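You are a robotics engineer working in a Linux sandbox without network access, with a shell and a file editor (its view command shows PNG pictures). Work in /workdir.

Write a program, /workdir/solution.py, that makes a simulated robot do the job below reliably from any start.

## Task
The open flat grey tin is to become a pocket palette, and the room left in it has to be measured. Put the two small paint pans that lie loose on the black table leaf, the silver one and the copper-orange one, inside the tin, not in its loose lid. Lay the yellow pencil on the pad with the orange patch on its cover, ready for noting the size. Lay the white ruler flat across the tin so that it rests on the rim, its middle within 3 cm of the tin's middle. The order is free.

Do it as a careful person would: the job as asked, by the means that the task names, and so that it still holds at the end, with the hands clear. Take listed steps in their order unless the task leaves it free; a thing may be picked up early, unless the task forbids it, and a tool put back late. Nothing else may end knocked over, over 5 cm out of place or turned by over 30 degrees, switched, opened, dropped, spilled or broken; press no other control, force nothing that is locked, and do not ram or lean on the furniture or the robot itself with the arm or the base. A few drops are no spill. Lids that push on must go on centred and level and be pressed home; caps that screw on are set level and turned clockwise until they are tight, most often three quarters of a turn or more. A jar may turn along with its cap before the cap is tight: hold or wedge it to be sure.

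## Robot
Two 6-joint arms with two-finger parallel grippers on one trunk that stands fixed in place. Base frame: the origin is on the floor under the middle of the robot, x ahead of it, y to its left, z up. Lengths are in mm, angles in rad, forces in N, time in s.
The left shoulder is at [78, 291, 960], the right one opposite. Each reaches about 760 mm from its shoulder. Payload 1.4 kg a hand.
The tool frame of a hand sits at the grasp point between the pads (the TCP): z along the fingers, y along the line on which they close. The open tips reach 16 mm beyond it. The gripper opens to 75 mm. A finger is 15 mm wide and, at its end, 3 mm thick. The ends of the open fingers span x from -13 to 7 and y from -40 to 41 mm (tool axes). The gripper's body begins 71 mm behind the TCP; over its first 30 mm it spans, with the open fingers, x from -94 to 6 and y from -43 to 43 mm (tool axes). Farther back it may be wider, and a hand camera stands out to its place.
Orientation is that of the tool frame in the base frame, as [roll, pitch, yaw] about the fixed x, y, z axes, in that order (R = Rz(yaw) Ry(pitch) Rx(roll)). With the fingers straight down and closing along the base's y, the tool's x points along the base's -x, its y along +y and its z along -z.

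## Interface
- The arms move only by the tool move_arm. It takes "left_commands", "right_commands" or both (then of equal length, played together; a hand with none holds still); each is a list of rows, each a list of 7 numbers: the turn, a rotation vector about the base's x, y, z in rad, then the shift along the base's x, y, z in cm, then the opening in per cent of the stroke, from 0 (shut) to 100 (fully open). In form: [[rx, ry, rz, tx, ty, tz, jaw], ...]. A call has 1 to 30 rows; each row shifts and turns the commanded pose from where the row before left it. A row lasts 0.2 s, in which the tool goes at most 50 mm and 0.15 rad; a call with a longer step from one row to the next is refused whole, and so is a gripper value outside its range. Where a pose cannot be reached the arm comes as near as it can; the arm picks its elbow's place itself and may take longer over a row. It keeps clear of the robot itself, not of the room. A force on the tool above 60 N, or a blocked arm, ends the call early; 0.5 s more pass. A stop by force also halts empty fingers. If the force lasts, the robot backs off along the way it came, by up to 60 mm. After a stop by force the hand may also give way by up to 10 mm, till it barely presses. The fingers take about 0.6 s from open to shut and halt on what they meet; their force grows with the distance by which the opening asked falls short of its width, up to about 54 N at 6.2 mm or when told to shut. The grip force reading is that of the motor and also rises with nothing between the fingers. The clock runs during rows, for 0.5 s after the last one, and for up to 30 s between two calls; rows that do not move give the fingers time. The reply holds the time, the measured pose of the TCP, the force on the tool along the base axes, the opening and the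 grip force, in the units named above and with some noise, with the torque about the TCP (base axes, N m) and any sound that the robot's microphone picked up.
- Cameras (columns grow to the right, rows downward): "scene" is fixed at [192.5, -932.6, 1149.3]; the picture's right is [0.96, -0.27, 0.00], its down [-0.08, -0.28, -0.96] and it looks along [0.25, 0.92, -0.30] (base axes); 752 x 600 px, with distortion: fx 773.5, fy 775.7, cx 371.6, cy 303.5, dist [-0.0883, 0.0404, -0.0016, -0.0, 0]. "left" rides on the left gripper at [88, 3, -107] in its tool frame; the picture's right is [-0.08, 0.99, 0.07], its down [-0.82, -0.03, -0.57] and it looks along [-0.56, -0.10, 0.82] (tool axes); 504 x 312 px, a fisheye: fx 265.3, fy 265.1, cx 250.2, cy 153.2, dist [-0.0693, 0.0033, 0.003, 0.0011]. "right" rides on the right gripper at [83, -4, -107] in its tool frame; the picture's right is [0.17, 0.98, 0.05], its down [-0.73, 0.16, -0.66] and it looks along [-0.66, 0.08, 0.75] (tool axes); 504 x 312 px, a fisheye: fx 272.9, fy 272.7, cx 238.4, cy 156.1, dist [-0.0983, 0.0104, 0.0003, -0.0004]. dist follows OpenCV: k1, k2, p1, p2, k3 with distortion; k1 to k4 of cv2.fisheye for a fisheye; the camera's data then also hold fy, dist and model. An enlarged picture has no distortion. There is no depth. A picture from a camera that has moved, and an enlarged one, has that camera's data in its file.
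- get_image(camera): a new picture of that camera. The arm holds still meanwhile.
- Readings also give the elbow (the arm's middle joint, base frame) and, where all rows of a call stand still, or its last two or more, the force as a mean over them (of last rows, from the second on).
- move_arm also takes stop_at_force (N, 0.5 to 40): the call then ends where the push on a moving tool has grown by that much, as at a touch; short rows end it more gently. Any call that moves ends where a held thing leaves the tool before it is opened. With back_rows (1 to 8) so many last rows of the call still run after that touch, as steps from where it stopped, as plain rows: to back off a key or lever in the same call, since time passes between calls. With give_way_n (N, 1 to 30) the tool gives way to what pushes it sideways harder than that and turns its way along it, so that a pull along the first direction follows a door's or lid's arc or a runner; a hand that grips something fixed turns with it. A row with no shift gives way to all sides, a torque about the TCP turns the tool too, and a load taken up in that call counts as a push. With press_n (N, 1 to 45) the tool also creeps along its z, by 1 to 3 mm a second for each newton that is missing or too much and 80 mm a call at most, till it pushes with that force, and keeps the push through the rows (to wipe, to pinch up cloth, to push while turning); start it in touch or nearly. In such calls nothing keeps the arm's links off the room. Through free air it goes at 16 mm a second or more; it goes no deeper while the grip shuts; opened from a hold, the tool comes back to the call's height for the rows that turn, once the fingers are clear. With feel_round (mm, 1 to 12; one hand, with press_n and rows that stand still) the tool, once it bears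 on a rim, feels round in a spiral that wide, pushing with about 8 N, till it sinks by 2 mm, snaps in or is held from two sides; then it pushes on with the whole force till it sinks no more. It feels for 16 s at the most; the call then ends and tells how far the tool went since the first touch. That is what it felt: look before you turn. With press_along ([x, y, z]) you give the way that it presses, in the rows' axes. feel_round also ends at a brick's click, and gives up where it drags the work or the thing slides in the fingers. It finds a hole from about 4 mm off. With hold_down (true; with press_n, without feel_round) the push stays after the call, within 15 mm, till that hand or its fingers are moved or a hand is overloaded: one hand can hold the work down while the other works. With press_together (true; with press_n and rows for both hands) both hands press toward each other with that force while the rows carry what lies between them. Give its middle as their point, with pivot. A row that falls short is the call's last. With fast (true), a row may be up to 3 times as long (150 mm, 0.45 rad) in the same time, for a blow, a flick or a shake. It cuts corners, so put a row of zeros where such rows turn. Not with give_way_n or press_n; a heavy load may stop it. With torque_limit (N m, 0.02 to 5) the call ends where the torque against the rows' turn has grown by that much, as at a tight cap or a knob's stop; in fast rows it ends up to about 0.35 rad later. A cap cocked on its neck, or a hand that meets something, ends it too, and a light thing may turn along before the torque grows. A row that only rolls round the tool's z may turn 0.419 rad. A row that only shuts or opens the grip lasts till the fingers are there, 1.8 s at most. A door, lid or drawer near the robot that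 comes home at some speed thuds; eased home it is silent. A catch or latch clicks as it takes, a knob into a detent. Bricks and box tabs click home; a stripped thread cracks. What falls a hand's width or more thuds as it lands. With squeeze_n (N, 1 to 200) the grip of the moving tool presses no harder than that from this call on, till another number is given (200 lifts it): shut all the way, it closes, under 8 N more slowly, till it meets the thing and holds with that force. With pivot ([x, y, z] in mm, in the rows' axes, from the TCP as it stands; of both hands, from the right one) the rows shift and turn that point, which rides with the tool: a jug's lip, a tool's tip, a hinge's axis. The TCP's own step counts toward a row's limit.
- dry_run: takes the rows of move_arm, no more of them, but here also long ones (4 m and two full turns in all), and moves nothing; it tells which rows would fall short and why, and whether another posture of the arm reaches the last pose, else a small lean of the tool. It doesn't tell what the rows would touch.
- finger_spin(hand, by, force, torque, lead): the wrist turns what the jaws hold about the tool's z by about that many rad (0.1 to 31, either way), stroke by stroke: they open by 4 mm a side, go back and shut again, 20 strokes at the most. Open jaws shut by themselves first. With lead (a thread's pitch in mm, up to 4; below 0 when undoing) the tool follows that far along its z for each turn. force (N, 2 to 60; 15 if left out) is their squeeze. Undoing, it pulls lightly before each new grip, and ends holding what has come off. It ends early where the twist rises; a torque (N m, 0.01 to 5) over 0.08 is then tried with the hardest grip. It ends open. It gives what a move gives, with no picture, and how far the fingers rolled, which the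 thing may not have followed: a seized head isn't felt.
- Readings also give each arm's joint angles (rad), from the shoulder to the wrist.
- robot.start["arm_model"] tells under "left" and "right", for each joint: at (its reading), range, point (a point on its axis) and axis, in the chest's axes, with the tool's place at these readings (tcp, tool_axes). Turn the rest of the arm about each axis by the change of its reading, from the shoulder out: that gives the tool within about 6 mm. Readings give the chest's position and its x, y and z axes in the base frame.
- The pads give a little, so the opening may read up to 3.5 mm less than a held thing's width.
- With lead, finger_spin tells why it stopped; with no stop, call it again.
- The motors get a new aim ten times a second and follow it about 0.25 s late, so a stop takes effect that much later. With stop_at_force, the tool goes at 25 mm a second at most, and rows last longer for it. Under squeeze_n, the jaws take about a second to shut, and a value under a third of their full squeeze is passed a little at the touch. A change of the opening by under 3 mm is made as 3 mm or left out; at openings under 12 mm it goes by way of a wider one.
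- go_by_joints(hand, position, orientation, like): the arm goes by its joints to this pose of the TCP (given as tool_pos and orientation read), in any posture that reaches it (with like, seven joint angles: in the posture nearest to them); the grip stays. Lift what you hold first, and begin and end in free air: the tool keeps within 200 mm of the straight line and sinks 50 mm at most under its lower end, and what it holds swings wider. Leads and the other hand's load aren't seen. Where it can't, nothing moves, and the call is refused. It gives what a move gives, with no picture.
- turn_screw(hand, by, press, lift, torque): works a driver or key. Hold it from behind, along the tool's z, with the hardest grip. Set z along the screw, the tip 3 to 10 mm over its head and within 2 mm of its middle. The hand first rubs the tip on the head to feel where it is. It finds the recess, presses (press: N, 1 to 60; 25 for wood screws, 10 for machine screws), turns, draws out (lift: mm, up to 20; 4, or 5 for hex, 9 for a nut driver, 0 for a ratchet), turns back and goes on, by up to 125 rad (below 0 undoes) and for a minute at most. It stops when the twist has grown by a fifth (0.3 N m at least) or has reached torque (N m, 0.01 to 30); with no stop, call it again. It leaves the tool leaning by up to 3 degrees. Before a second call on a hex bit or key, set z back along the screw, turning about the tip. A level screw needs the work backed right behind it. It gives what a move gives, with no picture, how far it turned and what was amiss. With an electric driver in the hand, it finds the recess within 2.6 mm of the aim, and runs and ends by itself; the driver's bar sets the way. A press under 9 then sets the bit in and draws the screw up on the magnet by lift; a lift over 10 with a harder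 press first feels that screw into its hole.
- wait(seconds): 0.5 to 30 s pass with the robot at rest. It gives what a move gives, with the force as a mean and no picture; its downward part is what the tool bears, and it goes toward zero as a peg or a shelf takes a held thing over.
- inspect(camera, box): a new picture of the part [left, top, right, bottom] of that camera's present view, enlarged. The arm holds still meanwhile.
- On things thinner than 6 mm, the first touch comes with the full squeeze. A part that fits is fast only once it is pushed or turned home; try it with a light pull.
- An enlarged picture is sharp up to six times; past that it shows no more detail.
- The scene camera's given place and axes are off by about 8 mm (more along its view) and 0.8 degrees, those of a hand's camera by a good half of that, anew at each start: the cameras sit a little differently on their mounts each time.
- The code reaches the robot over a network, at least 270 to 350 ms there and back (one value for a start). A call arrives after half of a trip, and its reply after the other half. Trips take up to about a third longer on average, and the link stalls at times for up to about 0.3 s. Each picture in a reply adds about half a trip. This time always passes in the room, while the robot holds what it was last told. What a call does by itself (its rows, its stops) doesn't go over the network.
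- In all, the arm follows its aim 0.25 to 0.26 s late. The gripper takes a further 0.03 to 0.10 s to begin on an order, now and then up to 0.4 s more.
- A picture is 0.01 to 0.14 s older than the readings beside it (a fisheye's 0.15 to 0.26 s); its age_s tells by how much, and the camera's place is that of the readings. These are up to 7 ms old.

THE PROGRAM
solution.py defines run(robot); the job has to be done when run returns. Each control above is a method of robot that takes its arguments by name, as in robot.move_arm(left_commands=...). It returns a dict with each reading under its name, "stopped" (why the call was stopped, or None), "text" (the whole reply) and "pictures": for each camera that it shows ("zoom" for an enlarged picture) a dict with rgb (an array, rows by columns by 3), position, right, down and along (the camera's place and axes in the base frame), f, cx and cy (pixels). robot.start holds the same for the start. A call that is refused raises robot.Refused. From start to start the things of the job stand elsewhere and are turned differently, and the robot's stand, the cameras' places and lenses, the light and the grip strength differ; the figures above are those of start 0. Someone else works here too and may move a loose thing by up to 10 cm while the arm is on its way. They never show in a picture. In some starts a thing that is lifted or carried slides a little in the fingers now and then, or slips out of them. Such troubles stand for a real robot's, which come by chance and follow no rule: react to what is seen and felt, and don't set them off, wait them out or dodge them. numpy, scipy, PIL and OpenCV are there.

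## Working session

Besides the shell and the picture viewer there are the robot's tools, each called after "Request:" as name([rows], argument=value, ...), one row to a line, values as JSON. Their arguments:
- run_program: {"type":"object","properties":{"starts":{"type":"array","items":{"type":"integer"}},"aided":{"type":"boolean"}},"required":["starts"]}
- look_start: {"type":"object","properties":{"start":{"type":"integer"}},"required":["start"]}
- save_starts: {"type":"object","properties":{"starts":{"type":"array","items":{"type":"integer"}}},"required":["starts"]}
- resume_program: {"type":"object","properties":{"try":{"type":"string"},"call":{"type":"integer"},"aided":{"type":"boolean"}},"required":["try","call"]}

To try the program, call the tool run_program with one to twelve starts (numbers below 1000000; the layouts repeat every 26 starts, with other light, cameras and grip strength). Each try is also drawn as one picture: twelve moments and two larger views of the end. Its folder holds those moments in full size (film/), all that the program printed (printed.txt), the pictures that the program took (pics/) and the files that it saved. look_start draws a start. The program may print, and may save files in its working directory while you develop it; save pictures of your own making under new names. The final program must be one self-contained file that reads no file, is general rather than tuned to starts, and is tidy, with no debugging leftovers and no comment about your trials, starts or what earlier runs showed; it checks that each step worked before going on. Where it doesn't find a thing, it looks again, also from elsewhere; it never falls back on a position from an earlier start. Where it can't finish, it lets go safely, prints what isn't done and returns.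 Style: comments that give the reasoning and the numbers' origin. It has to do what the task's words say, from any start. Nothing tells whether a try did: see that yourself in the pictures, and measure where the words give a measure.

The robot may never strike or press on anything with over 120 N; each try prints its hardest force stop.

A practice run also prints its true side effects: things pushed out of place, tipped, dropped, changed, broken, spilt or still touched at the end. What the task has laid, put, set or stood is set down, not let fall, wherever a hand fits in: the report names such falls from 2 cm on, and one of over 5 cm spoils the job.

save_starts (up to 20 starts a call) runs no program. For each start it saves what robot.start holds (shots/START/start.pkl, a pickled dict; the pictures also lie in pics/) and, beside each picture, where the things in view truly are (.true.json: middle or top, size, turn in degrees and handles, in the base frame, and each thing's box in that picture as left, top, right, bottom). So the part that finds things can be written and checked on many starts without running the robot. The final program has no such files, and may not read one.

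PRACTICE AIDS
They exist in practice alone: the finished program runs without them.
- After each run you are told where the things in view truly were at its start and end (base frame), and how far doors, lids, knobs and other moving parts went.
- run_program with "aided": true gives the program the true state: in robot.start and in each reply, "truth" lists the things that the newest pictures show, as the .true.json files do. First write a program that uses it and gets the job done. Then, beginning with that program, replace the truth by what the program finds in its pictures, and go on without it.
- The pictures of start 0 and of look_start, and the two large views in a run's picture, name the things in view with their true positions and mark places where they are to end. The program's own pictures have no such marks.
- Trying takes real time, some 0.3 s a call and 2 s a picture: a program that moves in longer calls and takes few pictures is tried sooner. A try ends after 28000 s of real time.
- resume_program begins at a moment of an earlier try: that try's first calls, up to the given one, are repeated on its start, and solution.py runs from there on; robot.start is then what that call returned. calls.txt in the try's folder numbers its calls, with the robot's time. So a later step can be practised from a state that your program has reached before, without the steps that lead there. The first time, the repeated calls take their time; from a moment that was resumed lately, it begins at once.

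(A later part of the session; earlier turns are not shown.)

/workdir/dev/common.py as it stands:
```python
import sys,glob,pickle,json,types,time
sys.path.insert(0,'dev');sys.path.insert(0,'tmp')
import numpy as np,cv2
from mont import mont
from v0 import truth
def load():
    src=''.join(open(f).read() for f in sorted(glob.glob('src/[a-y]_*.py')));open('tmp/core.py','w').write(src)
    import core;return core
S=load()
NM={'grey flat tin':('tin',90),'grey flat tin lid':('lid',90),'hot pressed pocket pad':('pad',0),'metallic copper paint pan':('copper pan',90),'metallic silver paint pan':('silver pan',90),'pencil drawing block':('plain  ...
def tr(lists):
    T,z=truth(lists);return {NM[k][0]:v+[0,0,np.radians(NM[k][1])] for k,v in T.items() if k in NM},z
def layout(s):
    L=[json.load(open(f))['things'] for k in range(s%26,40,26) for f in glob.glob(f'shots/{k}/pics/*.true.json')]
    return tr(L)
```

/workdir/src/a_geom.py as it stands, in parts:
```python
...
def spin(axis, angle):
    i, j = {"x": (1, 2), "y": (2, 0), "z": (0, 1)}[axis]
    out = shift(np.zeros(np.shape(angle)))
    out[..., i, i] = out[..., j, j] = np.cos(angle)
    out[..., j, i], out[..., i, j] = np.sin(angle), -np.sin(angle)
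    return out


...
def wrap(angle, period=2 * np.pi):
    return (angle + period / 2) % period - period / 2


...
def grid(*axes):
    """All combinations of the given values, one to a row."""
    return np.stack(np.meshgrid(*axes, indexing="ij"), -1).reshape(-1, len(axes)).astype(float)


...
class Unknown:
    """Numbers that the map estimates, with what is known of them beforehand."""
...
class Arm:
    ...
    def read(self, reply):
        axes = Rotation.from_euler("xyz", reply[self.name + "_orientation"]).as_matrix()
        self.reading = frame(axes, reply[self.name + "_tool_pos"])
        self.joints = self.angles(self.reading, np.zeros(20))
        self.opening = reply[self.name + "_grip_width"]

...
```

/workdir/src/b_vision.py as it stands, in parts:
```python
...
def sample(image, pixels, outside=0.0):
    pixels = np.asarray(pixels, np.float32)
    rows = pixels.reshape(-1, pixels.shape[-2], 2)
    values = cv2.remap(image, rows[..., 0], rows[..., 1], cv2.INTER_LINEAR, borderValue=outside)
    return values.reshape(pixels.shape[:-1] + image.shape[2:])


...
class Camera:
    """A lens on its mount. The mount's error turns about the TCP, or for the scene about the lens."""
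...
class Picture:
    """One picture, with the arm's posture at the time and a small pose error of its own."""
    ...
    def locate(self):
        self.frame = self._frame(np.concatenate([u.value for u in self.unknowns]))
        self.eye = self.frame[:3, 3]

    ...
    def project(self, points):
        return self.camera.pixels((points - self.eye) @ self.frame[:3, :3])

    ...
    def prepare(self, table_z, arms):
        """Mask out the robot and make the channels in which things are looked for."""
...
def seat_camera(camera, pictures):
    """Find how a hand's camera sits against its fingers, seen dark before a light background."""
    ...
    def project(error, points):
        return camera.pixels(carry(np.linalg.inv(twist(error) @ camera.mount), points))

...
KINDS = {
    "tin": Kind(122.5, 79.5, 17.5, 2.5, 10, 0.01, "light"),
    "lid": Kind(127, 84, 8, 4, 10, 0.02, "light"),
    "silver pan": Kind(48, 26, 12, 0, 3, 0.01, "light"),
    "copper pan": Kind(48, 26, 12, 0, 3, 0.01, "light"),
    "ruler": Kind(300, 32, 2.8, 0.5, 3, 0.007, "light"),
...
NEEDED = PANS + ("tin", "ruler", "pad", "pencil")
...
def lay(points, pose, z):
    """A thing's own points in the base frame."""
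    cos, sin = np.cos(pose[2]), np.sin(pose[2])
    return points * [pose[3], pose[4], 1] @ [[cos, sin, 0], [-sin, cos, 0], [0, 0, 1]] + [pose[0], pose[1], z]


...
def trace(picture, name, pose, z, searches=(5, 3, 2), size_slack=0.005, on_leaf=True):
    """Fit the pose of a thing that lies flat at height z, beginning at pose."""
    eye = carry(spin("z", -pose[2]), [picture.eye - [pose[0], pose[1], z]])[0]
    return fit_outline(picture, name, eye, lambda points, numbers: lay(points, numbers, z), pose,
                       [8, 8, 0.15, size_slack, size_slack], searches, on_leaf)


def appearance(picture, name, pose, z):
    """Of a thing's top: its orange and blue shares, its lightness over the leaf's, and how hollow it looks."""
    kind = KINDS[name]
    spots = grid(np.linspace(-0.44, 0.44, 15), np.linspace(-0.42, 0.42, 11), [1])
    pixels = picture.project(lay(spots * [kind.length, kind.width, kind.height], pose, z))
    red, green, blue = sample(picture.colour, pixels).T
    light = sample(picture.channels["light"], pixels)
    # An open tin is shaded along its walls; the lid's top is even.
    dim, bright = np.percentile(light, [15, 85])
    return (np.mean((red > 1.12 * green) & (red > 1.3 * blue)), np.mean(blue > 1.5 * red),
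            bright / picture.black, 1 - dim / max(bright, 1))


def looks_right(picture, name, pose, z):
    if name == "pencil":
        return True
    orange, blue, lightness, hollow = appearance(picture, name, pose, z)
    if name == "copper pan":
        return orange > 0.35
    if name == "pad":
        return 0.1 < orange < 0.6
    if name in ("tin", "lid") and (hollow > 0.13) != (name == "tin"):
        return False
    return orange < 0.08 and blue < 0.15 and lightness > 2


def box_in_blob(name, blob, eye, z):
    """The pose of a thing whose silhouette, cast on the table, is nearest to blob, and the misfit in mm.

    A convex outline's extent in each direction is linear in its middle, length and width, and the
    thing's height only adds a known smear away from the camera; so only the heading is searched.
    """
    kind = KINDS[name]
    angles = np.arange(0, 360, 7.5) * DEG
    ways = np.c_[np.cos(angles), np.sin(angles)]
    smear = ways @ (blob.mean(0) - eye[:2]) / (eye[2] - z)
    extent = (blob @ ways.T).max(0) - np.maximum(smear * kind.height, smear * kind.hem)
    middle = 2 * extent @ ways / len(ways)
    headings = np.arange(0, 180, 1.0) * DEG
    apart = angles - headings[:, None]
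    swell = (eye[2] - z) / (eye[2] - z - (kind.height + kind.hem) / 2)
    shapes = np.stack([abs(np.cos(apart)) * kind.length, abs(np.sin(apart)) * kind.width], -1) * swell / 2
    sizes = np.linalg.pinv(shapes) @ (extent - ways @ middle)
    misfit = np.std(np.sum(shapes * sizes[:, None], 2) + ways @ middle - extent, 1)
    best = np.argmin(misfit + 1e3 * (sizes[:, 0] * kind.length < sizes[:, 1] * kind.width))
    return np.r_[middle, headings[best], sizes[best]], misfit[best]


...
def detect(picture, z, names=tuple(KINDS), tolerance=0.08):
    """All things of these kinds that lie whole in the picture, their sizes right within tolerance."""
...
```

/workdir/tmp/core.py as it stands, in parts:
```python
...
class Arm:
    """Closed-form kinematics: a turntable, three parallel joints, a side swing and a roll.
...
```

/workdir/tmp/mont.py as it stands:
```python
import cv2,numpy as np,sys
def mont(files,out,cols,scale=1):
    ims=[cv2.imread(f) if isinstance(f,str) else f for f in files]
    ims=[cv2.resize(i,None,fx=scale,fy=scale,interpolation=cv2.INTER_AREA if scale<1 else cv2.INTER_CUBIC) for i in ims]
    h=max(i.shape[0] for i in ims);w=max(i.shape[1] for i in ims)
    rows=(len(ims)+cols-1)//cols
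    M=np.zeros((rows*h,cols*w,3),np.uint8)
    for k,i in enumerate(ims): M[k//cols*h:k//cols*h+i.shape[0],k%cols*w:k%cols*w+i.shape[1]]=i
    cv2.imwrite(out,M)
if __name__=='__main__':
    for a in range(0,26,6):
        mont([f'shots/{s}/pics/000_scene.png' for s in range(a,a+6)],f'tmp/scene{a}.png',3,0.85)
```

```bash
cd /workdir; python3 - <<'E'
s=open('src/b_vision.py').read()
a=s.index('def appearance');b=s.index('def box_in_blob')
s=s[:a]+'''def looks_right(picture, name, pose, z):
    """Whether what lies at this pose has the colours of that kind of thing."""
    kind = KINDS[name]

    def pixels(across, height):
        spots = grid(np.linspace(-0.44, 0.44, 15) * kind.length, np.multiply(across, kind.width), [height])
        return picture.project(lay(spots, pose, z))

    if name == "pencil":    # the rim of a wooden box is redder and has no black leaf on both sides
        red, green, _ = sample(picture.colour, pixels([0], kind.height / 2)).T
        beside = sample(picture.colour, pixels([-1.5, 1.5], kind.height / 2)).max(1)
        return np.median(green / (red + 1)) > 0.68 and np.mean(beside < 2.4 * picture.black) > 0.7
    top = pixels(np.linspace(-0.42, 0.42, 11), kind.height)
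    colours = sample(picture.colour, top)
    red, green, blue = colours.T
    orange = np.mean((red > 1.12 * green) & (red > 1.3 * blue))
    if name == "copper pan":
        return orange > 0.35
    if name == "pad":
        return 0.12 < orange < 0.6
    if np.mean(colours.max(1) > 1.45 * colours.min(1)) > 0.15:
        return False
    # An open tin is shaded along its walls by a third or more; lid and block are even to a tenth.
    dim, bright = np.percentile(sample(picture.channels["light"], top), [15, 85])
    return bright > 2.2 * picture.black and (name == "silver pan" or (dim < 0.79 * bright) == (name == "tin"))


'''+s[b:]
open('src/b_vision.py','w').write(s)
E
cat > src/c_map.py <<'E'
# ---------------------------------------------------------------- the map

class Thing:
    """A thing for as long as it lies in one place; once moved it becomes a new Thing."""

    def __init__(self, name, pose, rest=0.0):
        self.name, self.kind, self.rest = name, KINDS[name], rest    # rest: its underside above the table
        mean = np.r_[pose[:3], pose[3] if name == "pencil" else 1, 1]
        self.place = Unknown([25, 25, 0.5, self.kind.spread, 0.015], mean)

    @property
    def pose(self):
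        return self.place.value


def agreed(traces, radius):
    """The largest group of traces that lie within radius of one of them, the fullest first."""
    groups = [[other for other in traces if np.linalg.norm(other.pose[:2] - seen.pose[:2]) < radius]
              for seen in traces]
    best = max(groups, key=lambda group: sum(t.support * t.share for t in group), default=[])
    return sorted(best, key=lambda t: -t.share)


class Map:
    """The things, the table's height and the robot's errors, fitted to all edges seen so far."""

    def __init__(self, table_guess):
        self.table = Unknown([30], table_guess)
        self.things = {}
        self.sightings = []

    @property
    def z(self):
        return self.table.value[0]

    def note(self, thing, seen):
        if np.cos(seen.pose[2] - thing.pose[2]) < 0:    # outlines look the same after half a turn
            seen = seen._replace(points=seen.points * [-1, -1, 1])
        self.sightings.append((thing, seen))

    def build(self, pictures):
        """Begin with loosely matched whole things, which calibrates the arms; then search again strictly."""
        for names, tolerance, radius, scales in ((NEEDED, 0.2, 90, (40, 20, 10, 6, 4, 2, 1, 1)),
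                                                 (tuple(KINDS), 0.08, 20, (3, 2, 1))):
            found = [seen for picture in pictures for seen in detect(picture, self.z, names, tolerance)]
            self.things, self.sightings = {}, []
            for name in names:
                group = agreed([seen for seen in found if seen.name == name], radius)
                if group:
                    self.things[name] = Thing(name, group[0].pose)
                for seen in group:
                    self.note(self.things[name], seen)
            self.solve(scales, pictures)
        self.sightings = []
        for picture in pictures:
            self.match(picture)
        self.solve((1, 0.5, 0.5), pictures)

    def match(self, picture):
        """Note every thing on the table that the picture shows where the map has it; return their names."""
        names = []
        for name, thing in self.things.items():
            seen = None if thing.rest else trace(picture, name, thing.pose, self.z)
            # The arm's model leaves a millimetre or two and a fraction of a degree.
            allowed = 3 + 0.012 * np.linalg.norm(picture.eye[:2] - thing.pose[:2])
            if (seen and seen.support > 0.8 and seen.share > 0.25
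                    and np.linalg.norm(seen.pose[:2] - thing.pose[:2]) < allowed
                    and abs(seen.pose[2] - thing.pose[2]) < allowed / (thing.kind.length / 2)):
                self.note(thing, seen)
                names.append(name)
        return names

    def solve(self, scales, pictures=()):
        """Gauss-Newton steps over all sightings; each scale (px) is where an edge counts as an outlier."""
        # The lid's rounded shoulders give it no outline sharp enough to calibrate on.
        sightings = [(thing, seen) for thing, seen in self.sightings if thing.name != "lid"]
        used = list(dict.fromkeys(seen.picture for _, seen in sightings))
        unknowns = list(dict.fromkeys([self.table] + [thing.place for thing, _ in sightings]
                                      + [u for picture in used for u in picture.unknowns]))
        ends = np.cumsum([len(u.value) for u in unknowns])
        index = {u: np.arange(end - len(u.value), end) for u, end in zip(unknowns, ends)}
        for scale in scales:
            information, pull = np.zeros((ends[-1], ends[-1])), np.zeros(ends[-1])
            for u, at in index.items():
                information[np.ix_(at, at)], pull[at] = u.information, u.information @ (u.mean - u.value)
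            sensitivity = {picture: picture.sensitivity() for picture in used}
            for thing, seen in sightings:
                miss, slope = self._linearise(thing, seen, sensitivity[seen.picture])
                # An edge point is good to 0.25 px, but its neighbours share its error: count it as 0.8 px.
                weighted = slope.T / (0.8 ** 2 * (1 + (miss / scale) ** 2) * max(scale, 1))
                at = np.concatenate([index[u] for u in (self.table, thing.place, *seen.picture.unknowns)])
                information[np.ix_(at, at)] += weighted @ slope
                pull[at] += weighted @ miss
            step = np.linalg.solve(information, pull)
            for u, at in index.items():
                u.value = u.value + step[at]
            for picture in (*used, *pictures):
                picture.locate()

    def _linearise(self, thing, seen, sensitivity):
        picture, pose = seen.picture, thing.pose
        points = lay(seen.points, pose, self.z)
        pixels = picture.project(points + 0.01 * np.eye(4, 3, -1)[:, None])
        gain = np.sum((pixels[1:] - pixels[0]) * seen.normals, 2).T * 100    # px across the edge per mm
        own = gain @ spin("z", pose[2])[:3, :2]
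        by_camera = -np.hstack([np.cross(points - picture.eye, gain), gain]) @ sensitivity
        slope = np.c_[gain[:, 2], gain[:, :2], np.cross(points - [*pose[:2], 0], gain)[:, 2],
                      own * seen.points[:, :2], by_camera]
        return np.sum((seen.edges - pixels[0]) * seen.normals, 1), slope


E
cat > dev/t_map.py <<'E'
from common import *
def survey(run,skip=()):
    st,L=pickle.load(open(f'{run}/log.pkl','rb'))
    T,z=tr([st['truth']]+[l[2]['truth'] for l in L if l[0]!='move'])
    arms={h:S.Arm(h,st) for h in('left','right')};cams={c:S.Camera(st['pictures'][c],arms.get(c)) for c in st['pictures']}
    F={'left':[],'right':[]};P=[];M=S.Map(780)
    for l in L:
        if l[0]=='move':continue
        for a in arms.values():a.read(l[3])
        p=S.Picture(cams[l[1]],l[2]['pictures'][l[1]]['rgb'])
        if l[0]=='finger':
            F[l[1]].append(p)
            if len(F[l[1]])==2: assert S.seat_camera(cams[l[1]],F[l[1]])
            continue
        p.prepare(780,arms.values());P.append(p)
    M.build(P)
    return T,z,arms,cams,M,P
if __name__=='__main__':
  for run in sorted(glob.glob('runs/005_*')):
    t0=time.time();T,z,arms,cams,M,P=survey(run)
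    E={n:np.r_[t.pose[:2]-T[n][:2],np.degrees(S.wrap(t.pose[2]-T[n][2],np.pi))] for n,t in M.things.items() if n in T}
    N=[n for n in S.NEEDED if n in E and n!='pencil'];A=np.vstack([[[1,0,-T[n][1]],[0,1,T[n][0]-500]] for n in N]);x=np.linalg.lstsq(A,np.concatenate([E[n][:2] for n in N]),rcond=None)[0]
    print(run[-2:],'dz%.1f'%(M.z-z),x[:2].round(),' '.join('%s %.1f/%d'%(n[:3],np.linalg.norm(E[n][:2]-np.array([[1,0,-T[n][1]],[0,1,T[n][0]-500]])@x),sum(t is M.things[n] for t,_ in M.sightings)) for n in E),[n for n in S.KINDS if n not in M.things],M.things['ruler'].pose[3:].round(3)*100,M.things['pad'].pose[3:].round(3)*100,round(time.time()-t0))
    pickle.dump((T,z,arms,cams,M,P),open(f'tmp/sv{run[-2:]}.pkl','wb'))
E
python3 dev/t_map.py
```

```text
52 dz-1.0 [-1. -2.] tin 0.7/6 lid 4.2/5 sil 0.3/5 cop 0.5/4 rul 1.1/7 pad 1.0/7 pla 1.7/6 pen 7.5/6 [] [99.5 97.5] [100.3 100.5] 8
54 dz-3.6 [-5. -0.] tin 7.2/4 lid 2.4/1 sil 1.6/7 cop 1.8/6 rul 2.4/4 pad 1.6/6 pla 1.6/2 pen 4.1/5 [] [99.5 96.3] [101.1 101.3] 5
55 dz1.5 [-6. -1.] tin 0.1/6 lid 0.7/3 sil 0.2/7 cop 0.2/5 rul 0.1/7 pad 0.1/6 pla 0.8/3 pen 6.3/7 [] [99.9 98.8] [100.9 101.2] 6
57 dz-2.7 [-2. -1.] tin 0.6/6 lid 2.8/4 sil 0.4/5 cop 0.6/6 rul 0.4/7 pad 0.4/7 pla 0.7/6 pen 5.9/4 [] [99.8 99.6] [100.6 101.1] 7
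58 dz-0.6 [-2.  3.] tin 0.3/5 sil 0.5/7 cop 0.7/6 rul 1.3/6 pad 1.0/6 pla 1.9/3 pen 6.6/6 ['lid'] [99.8 98.8] [100.6 101. ] 6
62 dz-7.0 [-19.  -3.] tin 0.2/6 sil 0.6/5 cop 0.2/7 rul 0.8/4 pad 1.3/6 pla 1.2/3 pen 5.4/3 ['lid'] [99.9 99.9] [100.7 101.3] 5
66 dz-1.2 [-6. -3.] tin 0.7/5 lid 5.2/1 sil 0.5/5 cop 0.6/6 rul 1.5/6 pad 0.8/8 pla 0.8/3 pen 5.1/6 [] [99.6 98.4] [101.3 101.2] 6
68 dz2.4 [-2.  1.] tin 0.7/6 sil 0.6/6 cop 0.5/5 rul 0.6/7 pad 0.9/6 pla 1.6/7 pen 2.9/4 ['lid'] [99.7 99.5] [100.3 100.5] 8
72 dz5.6 [ 6. -3.] tin 0.6/6 lid 1.1/6 sil 1.2/4 cop 0.5/6 rul 1.5/7 pad 1.0/7 pla 1.0/7 pen 4.6/6 [] [99.6 98.2] [100.6 100.9] 7
73 dz0.7 [-5.  1.] tin 0.9/6 lid 2.4/1 sil 1.2/6 cop 0.5/7 rul 1.4/7 pad 0.9/6 pla 1.1/4 pen 4.2/6 [] [99.4 99.3] [100.7 101.2] 6
74 dz-0.5 [ 0. -4.] tin 0.3/6 lid 1.9/6 sil 1.0/5 cop 0.9/6 rul 2.0/7 pad 2.1/7 pla 1.7/7 pen 6.5/7 [] [ 99.6 100.5] [100.4 100.8] 8
75 dz-1.3 [-8.  2.] tin 0.6/6 sil 0.7/5 cop 0.4/5 rul 1.6/6 pad 1.4/6 pla 1.0/7 pen 4.8/6 ['lid'] [99.5 99.1] [100.4 100.8] 6
```

```bash
cd /workdir && ls -la . src dev tmp | head -120 && cat src/a_geom.py
```

```text
.:
total 40
drwxr-xr-x  9 agent agent 4096 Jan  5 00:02 .
drwxr-xr-x 22 root  root  4096 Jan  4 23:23 ..
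drwxr-xr-x  2 agent agent 4096 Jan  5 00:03 dev
drwxr-xr-x  2 agent agent 4096 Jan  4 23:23 pics
drwxr-xr-x 18 agent agent 4096 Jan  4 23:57 runs
drwxr-xr-x 42 agent agent 4096 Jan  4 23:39 shots
-rw-r--r--  1 agent agent 2364 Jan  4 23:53 solution.py
drwxr-xr-x  2 agent agent 4096 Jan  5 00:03 src
drwxr-xr-x  3 agent agent 4096 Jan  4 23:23 start0
drwxr-xr-x  2 agent agent 4096 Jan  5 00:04 tmp

dev:
total 56
drwxr-xr-x 2 agent agent 4096 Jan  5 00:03 .
drwxr-xr-x 9 agent agent 4096 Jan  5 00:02 ..
-rw-r--r-- 1 agent agent 1800 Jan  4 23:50 an1.py
-rw-r--r-- 1 agent agent 2556 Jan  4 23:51 an2.py
-rw-r--r-- 1 agent agent 2729 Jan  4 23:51 an3.py
-rw-r--r-- 1 agent agent 2670 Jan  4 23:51 an4.py
-rw-r--r-- 1 agent agent 1188 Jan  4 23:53 an5.py
-rw-r--r-- 1 agent agent 2810 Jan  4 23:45 collect.py
-rw-r--r-- 1 agent agent 2364 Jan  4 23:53 collect2.py
-rw-r--r-- 1 agent agent  928 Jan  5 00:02 common.py
-rw-r--r-- 1 agent agent 3342 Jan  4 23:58 fing.py
-rw-r--r-- 1 agent agent 1321 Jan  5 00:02 t_det.py
-rw-r--r-- 1 agent agent 1585 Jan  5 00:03 t_map.py
-rw-r--r-- 1 agent agent 3138 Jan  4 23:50 v0.py

src:
total 48
drwxr-xr-x 2 agent agent  4096 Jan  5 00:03 .
drwxr-xr-x 9 agent agent  4096 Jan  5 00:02 ..
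-rw-r--r-- 1 agent agent 10105 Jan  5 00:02 a_geom.py
-rw-r--r-- 1 agent agent 19987 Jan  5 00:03 b_vision.py
-rw-r--r-- 1 agent agent  5801 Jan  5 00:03 c_map.py

tmp:
total 798252
drwxr-xr-x 2 agent agent     4096 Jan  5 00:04 .
drwxr-xr-x 9 agent agent     4096 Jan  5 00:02 ..
-rw-r--r-- 1 agent agent 20960148 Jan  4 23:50 004_start0.pkl
-rw-r--r-- 1 agent agent   190701 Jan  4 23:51 004_start0_b.pkl
-rw-r--r-- 1 agent agent 20953299 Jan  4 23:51 004_start12.pkl
-rw-r--r-- 1 agent agent   193486 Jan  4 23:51 004_start12_b.pkl
-rw-r--r-- 1 agent agent 20935868 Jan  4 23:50 004_start3.pkl
-rw-r--r-- 1 agent agent   177378 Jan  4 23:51 004_start3_b.pkl
-rw-r--r-- 1 agent agent    35893 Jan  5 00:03 core.py
-rw-r--r-- 1 agent agent      662 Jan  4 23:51 f.py
-rw-r--r-- 1 agent agent   862366 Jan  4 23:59 h.png
-rw-r--r-- 1 agent agent      660 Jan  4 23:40 mont.py
-rw-r--r-- 1 agent agent  2430164 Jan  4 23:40 scene0.png
-rw-r--r-- 1 agent agent  2612324 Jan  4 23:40 scene12.png
-rw-r--r-- 1 agent agent  2546733 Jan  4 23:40 scene18.png
-rw-r--r-- 1 agent agent  2562501 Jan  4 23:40 scene24.png
-rw-r--r-- 1 agent agent  2665166 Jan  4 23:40 scene6.png
-rw-r--r-- 1 agent agent      764 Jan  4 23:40 sum.py
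-rw-r--r-- 1 agent agent 61695281 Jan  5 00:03 sv52.pkl
-rw-r--r-- 1 agent agent 61645400 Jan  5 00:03 sv54.pkl
-rw-r--r-- 1 agent agent 61676331 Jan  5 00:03 sv55.pkl
-rw-r--r-- 1 agent agent 61685798 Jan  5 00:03 sv57.pkl
-rw-r--r-- 1 agent agent 61671826 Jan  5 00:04 sv58.pkl
-rw-r--r-- 1 agent agent 61651972 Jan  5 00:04 sv62.pkl
-rw-r--r-- 1 agent agent 61667836 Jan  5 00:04 sv66.pkl
-rw-r--r-- 1 agent agent 61685764 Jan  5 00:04 sv68.pkl
-rw-r--r-- 1 agent agent 61709450 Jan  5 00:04 sv72.pkl
-rw-r--r-- 1 agent agent 61676457 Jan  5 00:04 sv73.pkl
-rw-r--r-- 1 agent agent 61714481 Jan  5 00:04 sv74.pkl
-rw-r--r-- 1 agent agent 61684865 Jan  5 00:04 sv75.pkl
"""Fill a pocket palette: two pans into the tin, the pencil onto the pad, the ruler across the tin.

The arms' readings are degrees off, while the ruler is 3 mm thick and the tin leaves the fingers
few millimetres of room. So all pictures go into one least-squares map that holds the things'
places, the table's height and the errors of both arms and all cameras. Moves are planned in that
map and turned into readings through it; the last millimetres of height are felt.

Lengths are in mm and angles in rad. A frame is a 4 x 4 matrix. A thing's pose is x, y, the
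heading of its long side, and its length and width as multiples of the nominal ones.
"""
import itertools
from collections import namedtuple

import cv2
import numpy as np
from scipy.spatial.transform import Rotation

DEG = np.pi / 180


# ---------------------------------------------------------------- geometry

def frame(axes, place):
    axes, place = np.asarray(axes, float), np.asarray(place, float)
    out = np.zeros(np.broadcast_shapes(axes.shape[:-2], place.shape[:-1]) + (4, 4))
    out[..., :3, :3], out[..., :3, 3], out[..., 3, 3] = axes, place, 1
    return out


def shift(x=0.0, y=0.0, z=0.0):
    return frame(np.eye(3), np.stack(np.broadcast_arrays(x, y, z), -1))


def spin(axis, angle):
    i, j = {"x": (1, 2), "y": (2, 0), "z": (0, 1)}[axis]
    out = shift(np.zeros(np.shape(angle)))
    out[..., i, i] = out[..., j, j] = np.cos(angle)
    out[..., j, i], out[..., i, j] = np.sin(angle), -np.sin(angle)
    return out


def twist(six):
    """The frame of a rotation vector followed by a shift."""
    return frame(Rotation.from_rotvec(six[..., :3]).as_matrix(), six[..., 3:6])


def carry(frames, points):
    """Points (n x 3) given in each of the frames, in the frames' parent."""
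    return np.asarray(points, float) @ np.swapaxes(frames[..., :3, :3], -1, -2) + frames[..., None, :3, 3]


def turn_between(first, second):
    """The rotation vector, in base axes, that takes the first frame to the second."""
    return Rotation.from_matrix(second[..., :3, :3] @ np.swapaxes(first[..., :3, :3], -1, -2)).as_rotvec()


def wrap(angle, period=2 * np.pi):
    return (angle + period / 2) % period - period / 2


def unit(vectors):
    return vectors / np.maximum(np.linalg.norm(vectors, axis=-1, keepdims=True), 1e-9)


def grid(*axes):
    """All combinations of the given values, one to a row."""
    return np.stack(np.meshgrid(*axes, indexing="ij"), -1).reshape(-1, len(axes)).astype(float)


def tool_frame(stance):
    """A stance is the TCP's x, y, z, then heading, roll and pitch from fingers straight down.

    Pitch swings the fingertips ahead and keeps both level; roll lifts one above the other.
    """
    x, y, z, heading, roll, pitch = np.moveaxis(np.asarray(stance, float), -1, 0)
    return shift(x, y, z) @ spin("z", heading) @ spin("x", roll) @ spin("y", np.pi - pitch)


def stance_of(tool):
    heading, roll, pitch = Rotation.from_matrix((tool @ spin("y", np.pi))[:3, :3]).as_euler("ZXY")
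    return np.r_[tool[:3, 3], heading, roll, -pitch]


def robust_fit(residual, start, mean, sigma, scale):
    """Gauss-Newton with a Gaussian prior; residuals far beyond scale lose their say.

    Returns the estimate and its information matrix.
    """
    value, sigma = np.array(start, float), np.asarray(sigma, float)
    for _ in range(3):
        miss = residual(value)
        slope = np.array([residual(value + step) - miss for step in np.diag(sigma * 1e-3)]).T / (sigma * 1e-3)
        weighted = slope.T / (scale ** 2 + miss ** 2)
        information = weighted @ slope + np.diag(sigma ** -2.0)
        value -= np.linalg.solve(information, weighted @ miss + (value - mean) / sigma ** 2)
    return value, information


class Unknown:
    """Numbers that the map estimates, with what is known of them beforehand."""

    def __init__(self, sigma, mean=0.0):
        self.information = np.diag(np.asarray(sigma, float) ** -2.0)
        self.mean = np.zeros(len(sigma)) + mean
        self.value = self.mean.copy()


# ---------------------------------------------------------------- the arms

STROKE = 75.0
# A finger in tool axes, measured on its outline in the hand cameras. Its back is flat at x = 6.5.
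# Each row: z, x of its front edge, y of its inner and outer face beyond half the opening.
FINGER_BACK = 6.5
FINGER = np.array([[16, -2.9, 0.0, 2.65], [8, -12.5, 0.35, 4.0], [0, -20.7, 0.7, 5.5],
                   [-8, -27.2, 1.05, 6.7], [-16, -33.7, 1.4, 9.4], [-32, -46.8, 2.1, 16.0],
                   [-58, -75.0, 3.0, 28.0]])


def finger_corners(opening, rows=FINGER, sides=(1, -1)):
    return np.array([[x, side * (opening / 2 + y), z] for side in sides for z, front, inner, outer in rows
                     for x in (FINGER_BACK, front) for y in (inner, outer)])


class Arm:
    """Closed-form kinematics: a turntable, three parallel joints, a side swing and a roll.

    Its errors are 6 joint offsets, 6 sags that grow with a joint's load, 2 link lengths and the
    6 of its foot's seat. With all of them zero, the model gives the readings.
    """

    def __init__(self, name, start):
        self.name, self.side = name, 1 if name == "left" else -1
        model = start["arm_model"][name]
        chest = frame(np.transpose(start["chest axes"]), start["chest position"])
        live = np.any(model["axis"], axis=1)
        point = carry(chest, np.array(model["point"])[live])
        axis = unit(np.array(model["axis"])[live] @ chest[:3, :3].T)
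        tool = chest @ frame(np.transpose(model["tool_axes"]), model["tcp"])
        wrist = point[4] + axis[4] * ((point[3] - point[4]) @ axis[4])
        self.foot = np.r_[point[0, :2], point[1, 2]]
        self.links = np.linalg.norm(np.diff([self.foot, *point[1:4], wrist], axis=0), axis=1)
        self.hand = (tool[:3, 3] - wrist) @ tool[:3, :3]
        # The joints' ranges, restated in this model's zeros and senses.
        angles = self.angles(tool, np.zeros(20))
        across = spin("z", angles[0])[:3, 1]
        own = [[0, 0, 1], across, across, across, np.cross(across, tool[:3, 2]), tool[:3, 2]]
        room = (np.array(model["range"]) - np.array(model["at"])[:, None])[live]
        self.limits = np.sort(angles[:, None] + np.sign(np.sum(axis * own, 1))[:, None] * room)
        # Sized so that together they make the stated millimetres and 2 to 6 degrees at the hand.
        self.errors = Unknown(np.r_[np.array([1, 2, 2, 2, 1.2, 1.6, 0.15, 0.3, 0.2, 0.7, 0.7, 0.15]) * DEG,
                                    3.5, 3.5, [0.55 * DEG] * 3, [4.5] * 3])
        self.read(start)

    def read(self, reply):
        axes = Rotation.from_euler("xyz", reply[self.name + "_orientation"]).as_matrix()
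        self.reading = frame(axes, reply[self.name + "_tool_pos"])
        self.joints = self.angles(self.reading, np.zeros(20))
        self.opening = reply[self.name + "_grip_width"]

    @staticmethod
    def _joint_errors(joints, errors):
        turn, upper, bend, tip, swing, roll = np.moveaxis(joints, -1, 0)
        fore = np.sin(upper + bend)
        load = np.stack([turn, np.sin(upper) + fore - 1.5, fore - 1, np.sin(upper + bend + tip), swing, roll], -1)
        return errors[..., :6] + errors[..., 6:12] * load

    def tool(self, joints, errors):
        """The tool frame at these joint readings."""
        turn, upper, bend, tip, swing, roll = np.moveaxis(joints + self._joint_errors(joints, errors), -1, 0)
        return (shift(*self.foot) @ twist(errors[..., 14:]) @ spin("z", turn) @ shift(x=self.links[0])
                @ spin("y", upper) @ shift(z=self.links[1] + errors[..., 12])
                @ spin("y", bend) @ shift(z=self.links[2] + errors[..., 13])
                @ spin("y", tip) @ shift(z=self.links[3]) @ spin("x", swing) @ spin("z", roll) @ shift(*self.hand))

    def angles(self, tool, errors):
        """The joint readings for this tool frame; out of reach, the elbow comes out straight."""
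        local = np.linalg.inv(shift(*self.foot) @ twist(errors[14:])) @ tool @ shift(*-self.hand)
        turn = np.arctan2(local[..., 1, 3], local[..., 0, 3])
        local = spin("z", -turn) @ local
        total = np.arctan2(local[..., 0, 2], local[..., 2, 2]) % (2 * np.pi)
        swing = -np.arcsin(np.clip(local[..., 1, 2], -1, 1))
        roll = np.arctan2(local[..., 1, 0], local[..., 1, 1])
        out = local[..., 0, 3] - self.links[0] - self.links[3] * np.sin(total)
        up = local[..., 2, 3] - self.links[3] * np.cos(total)
        a, b = self.links[1:3] + errors[12:14]
        bend = np.arccos(np.clip((out ** 2 + up ** 2 - a * a - b * b) / (2 * a * b), -1, 1))
        upper = np.arctan2(out, up) - np.arctan2(b * np.sin(bend), a + b * np.cos(bend))
        true = np.stack([turn, upper, bend, total - upper - bend, swing, roll], -1)
        return true - self._joint_errors(true - errors[:6], errors)

    def true_tool(self):
        return self.tool(self.joints, self.errors.value)

    def stance(self):
        return stance_of(self.true_tool())

    def reading_for(self, stance):
        return self.tool(self.angles(tool_frame(stance), self.errors.value), np.zeros(20))

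    def slack(self, stance):
        """The angle by which the tightest joint stays within its range; below 0 is out of reach.

        The elbow keeps 0.3 rad of bend, true and as read: that costs only 6 mm of reach.
        """
        joints = self.angles(tool_frame(stance), self.errors.value)
        ranges = np.minimum(joints - self.limits[:, 0], self.limits[:, 1] - joints).min(-1) - 0.05
        return np.minimum(ranges, joints[..., 2] + min(self.errors.value[2], 0) - 0.3)

    def within_reach(self, stance):
        """The stance, drawn toward the shoulder and pitched ahead no more than it takes to reach it."""
        inward = unit(self.foot[:2] - stance[:2])
        trials = grid(np.arange(0, 300, 4), np.arange(0, 25, 4) * DEG)
        trials = trials[np.argsort(trials @ [1, 400], kind="stable")]
        stances = stance + trials @ [[*inward, 0, 0, 0, 0], [0, 0, 0, 0, 0, 1]]
        return stances[np.argmax(np.minimum(self.slack(stances), 0))]
```

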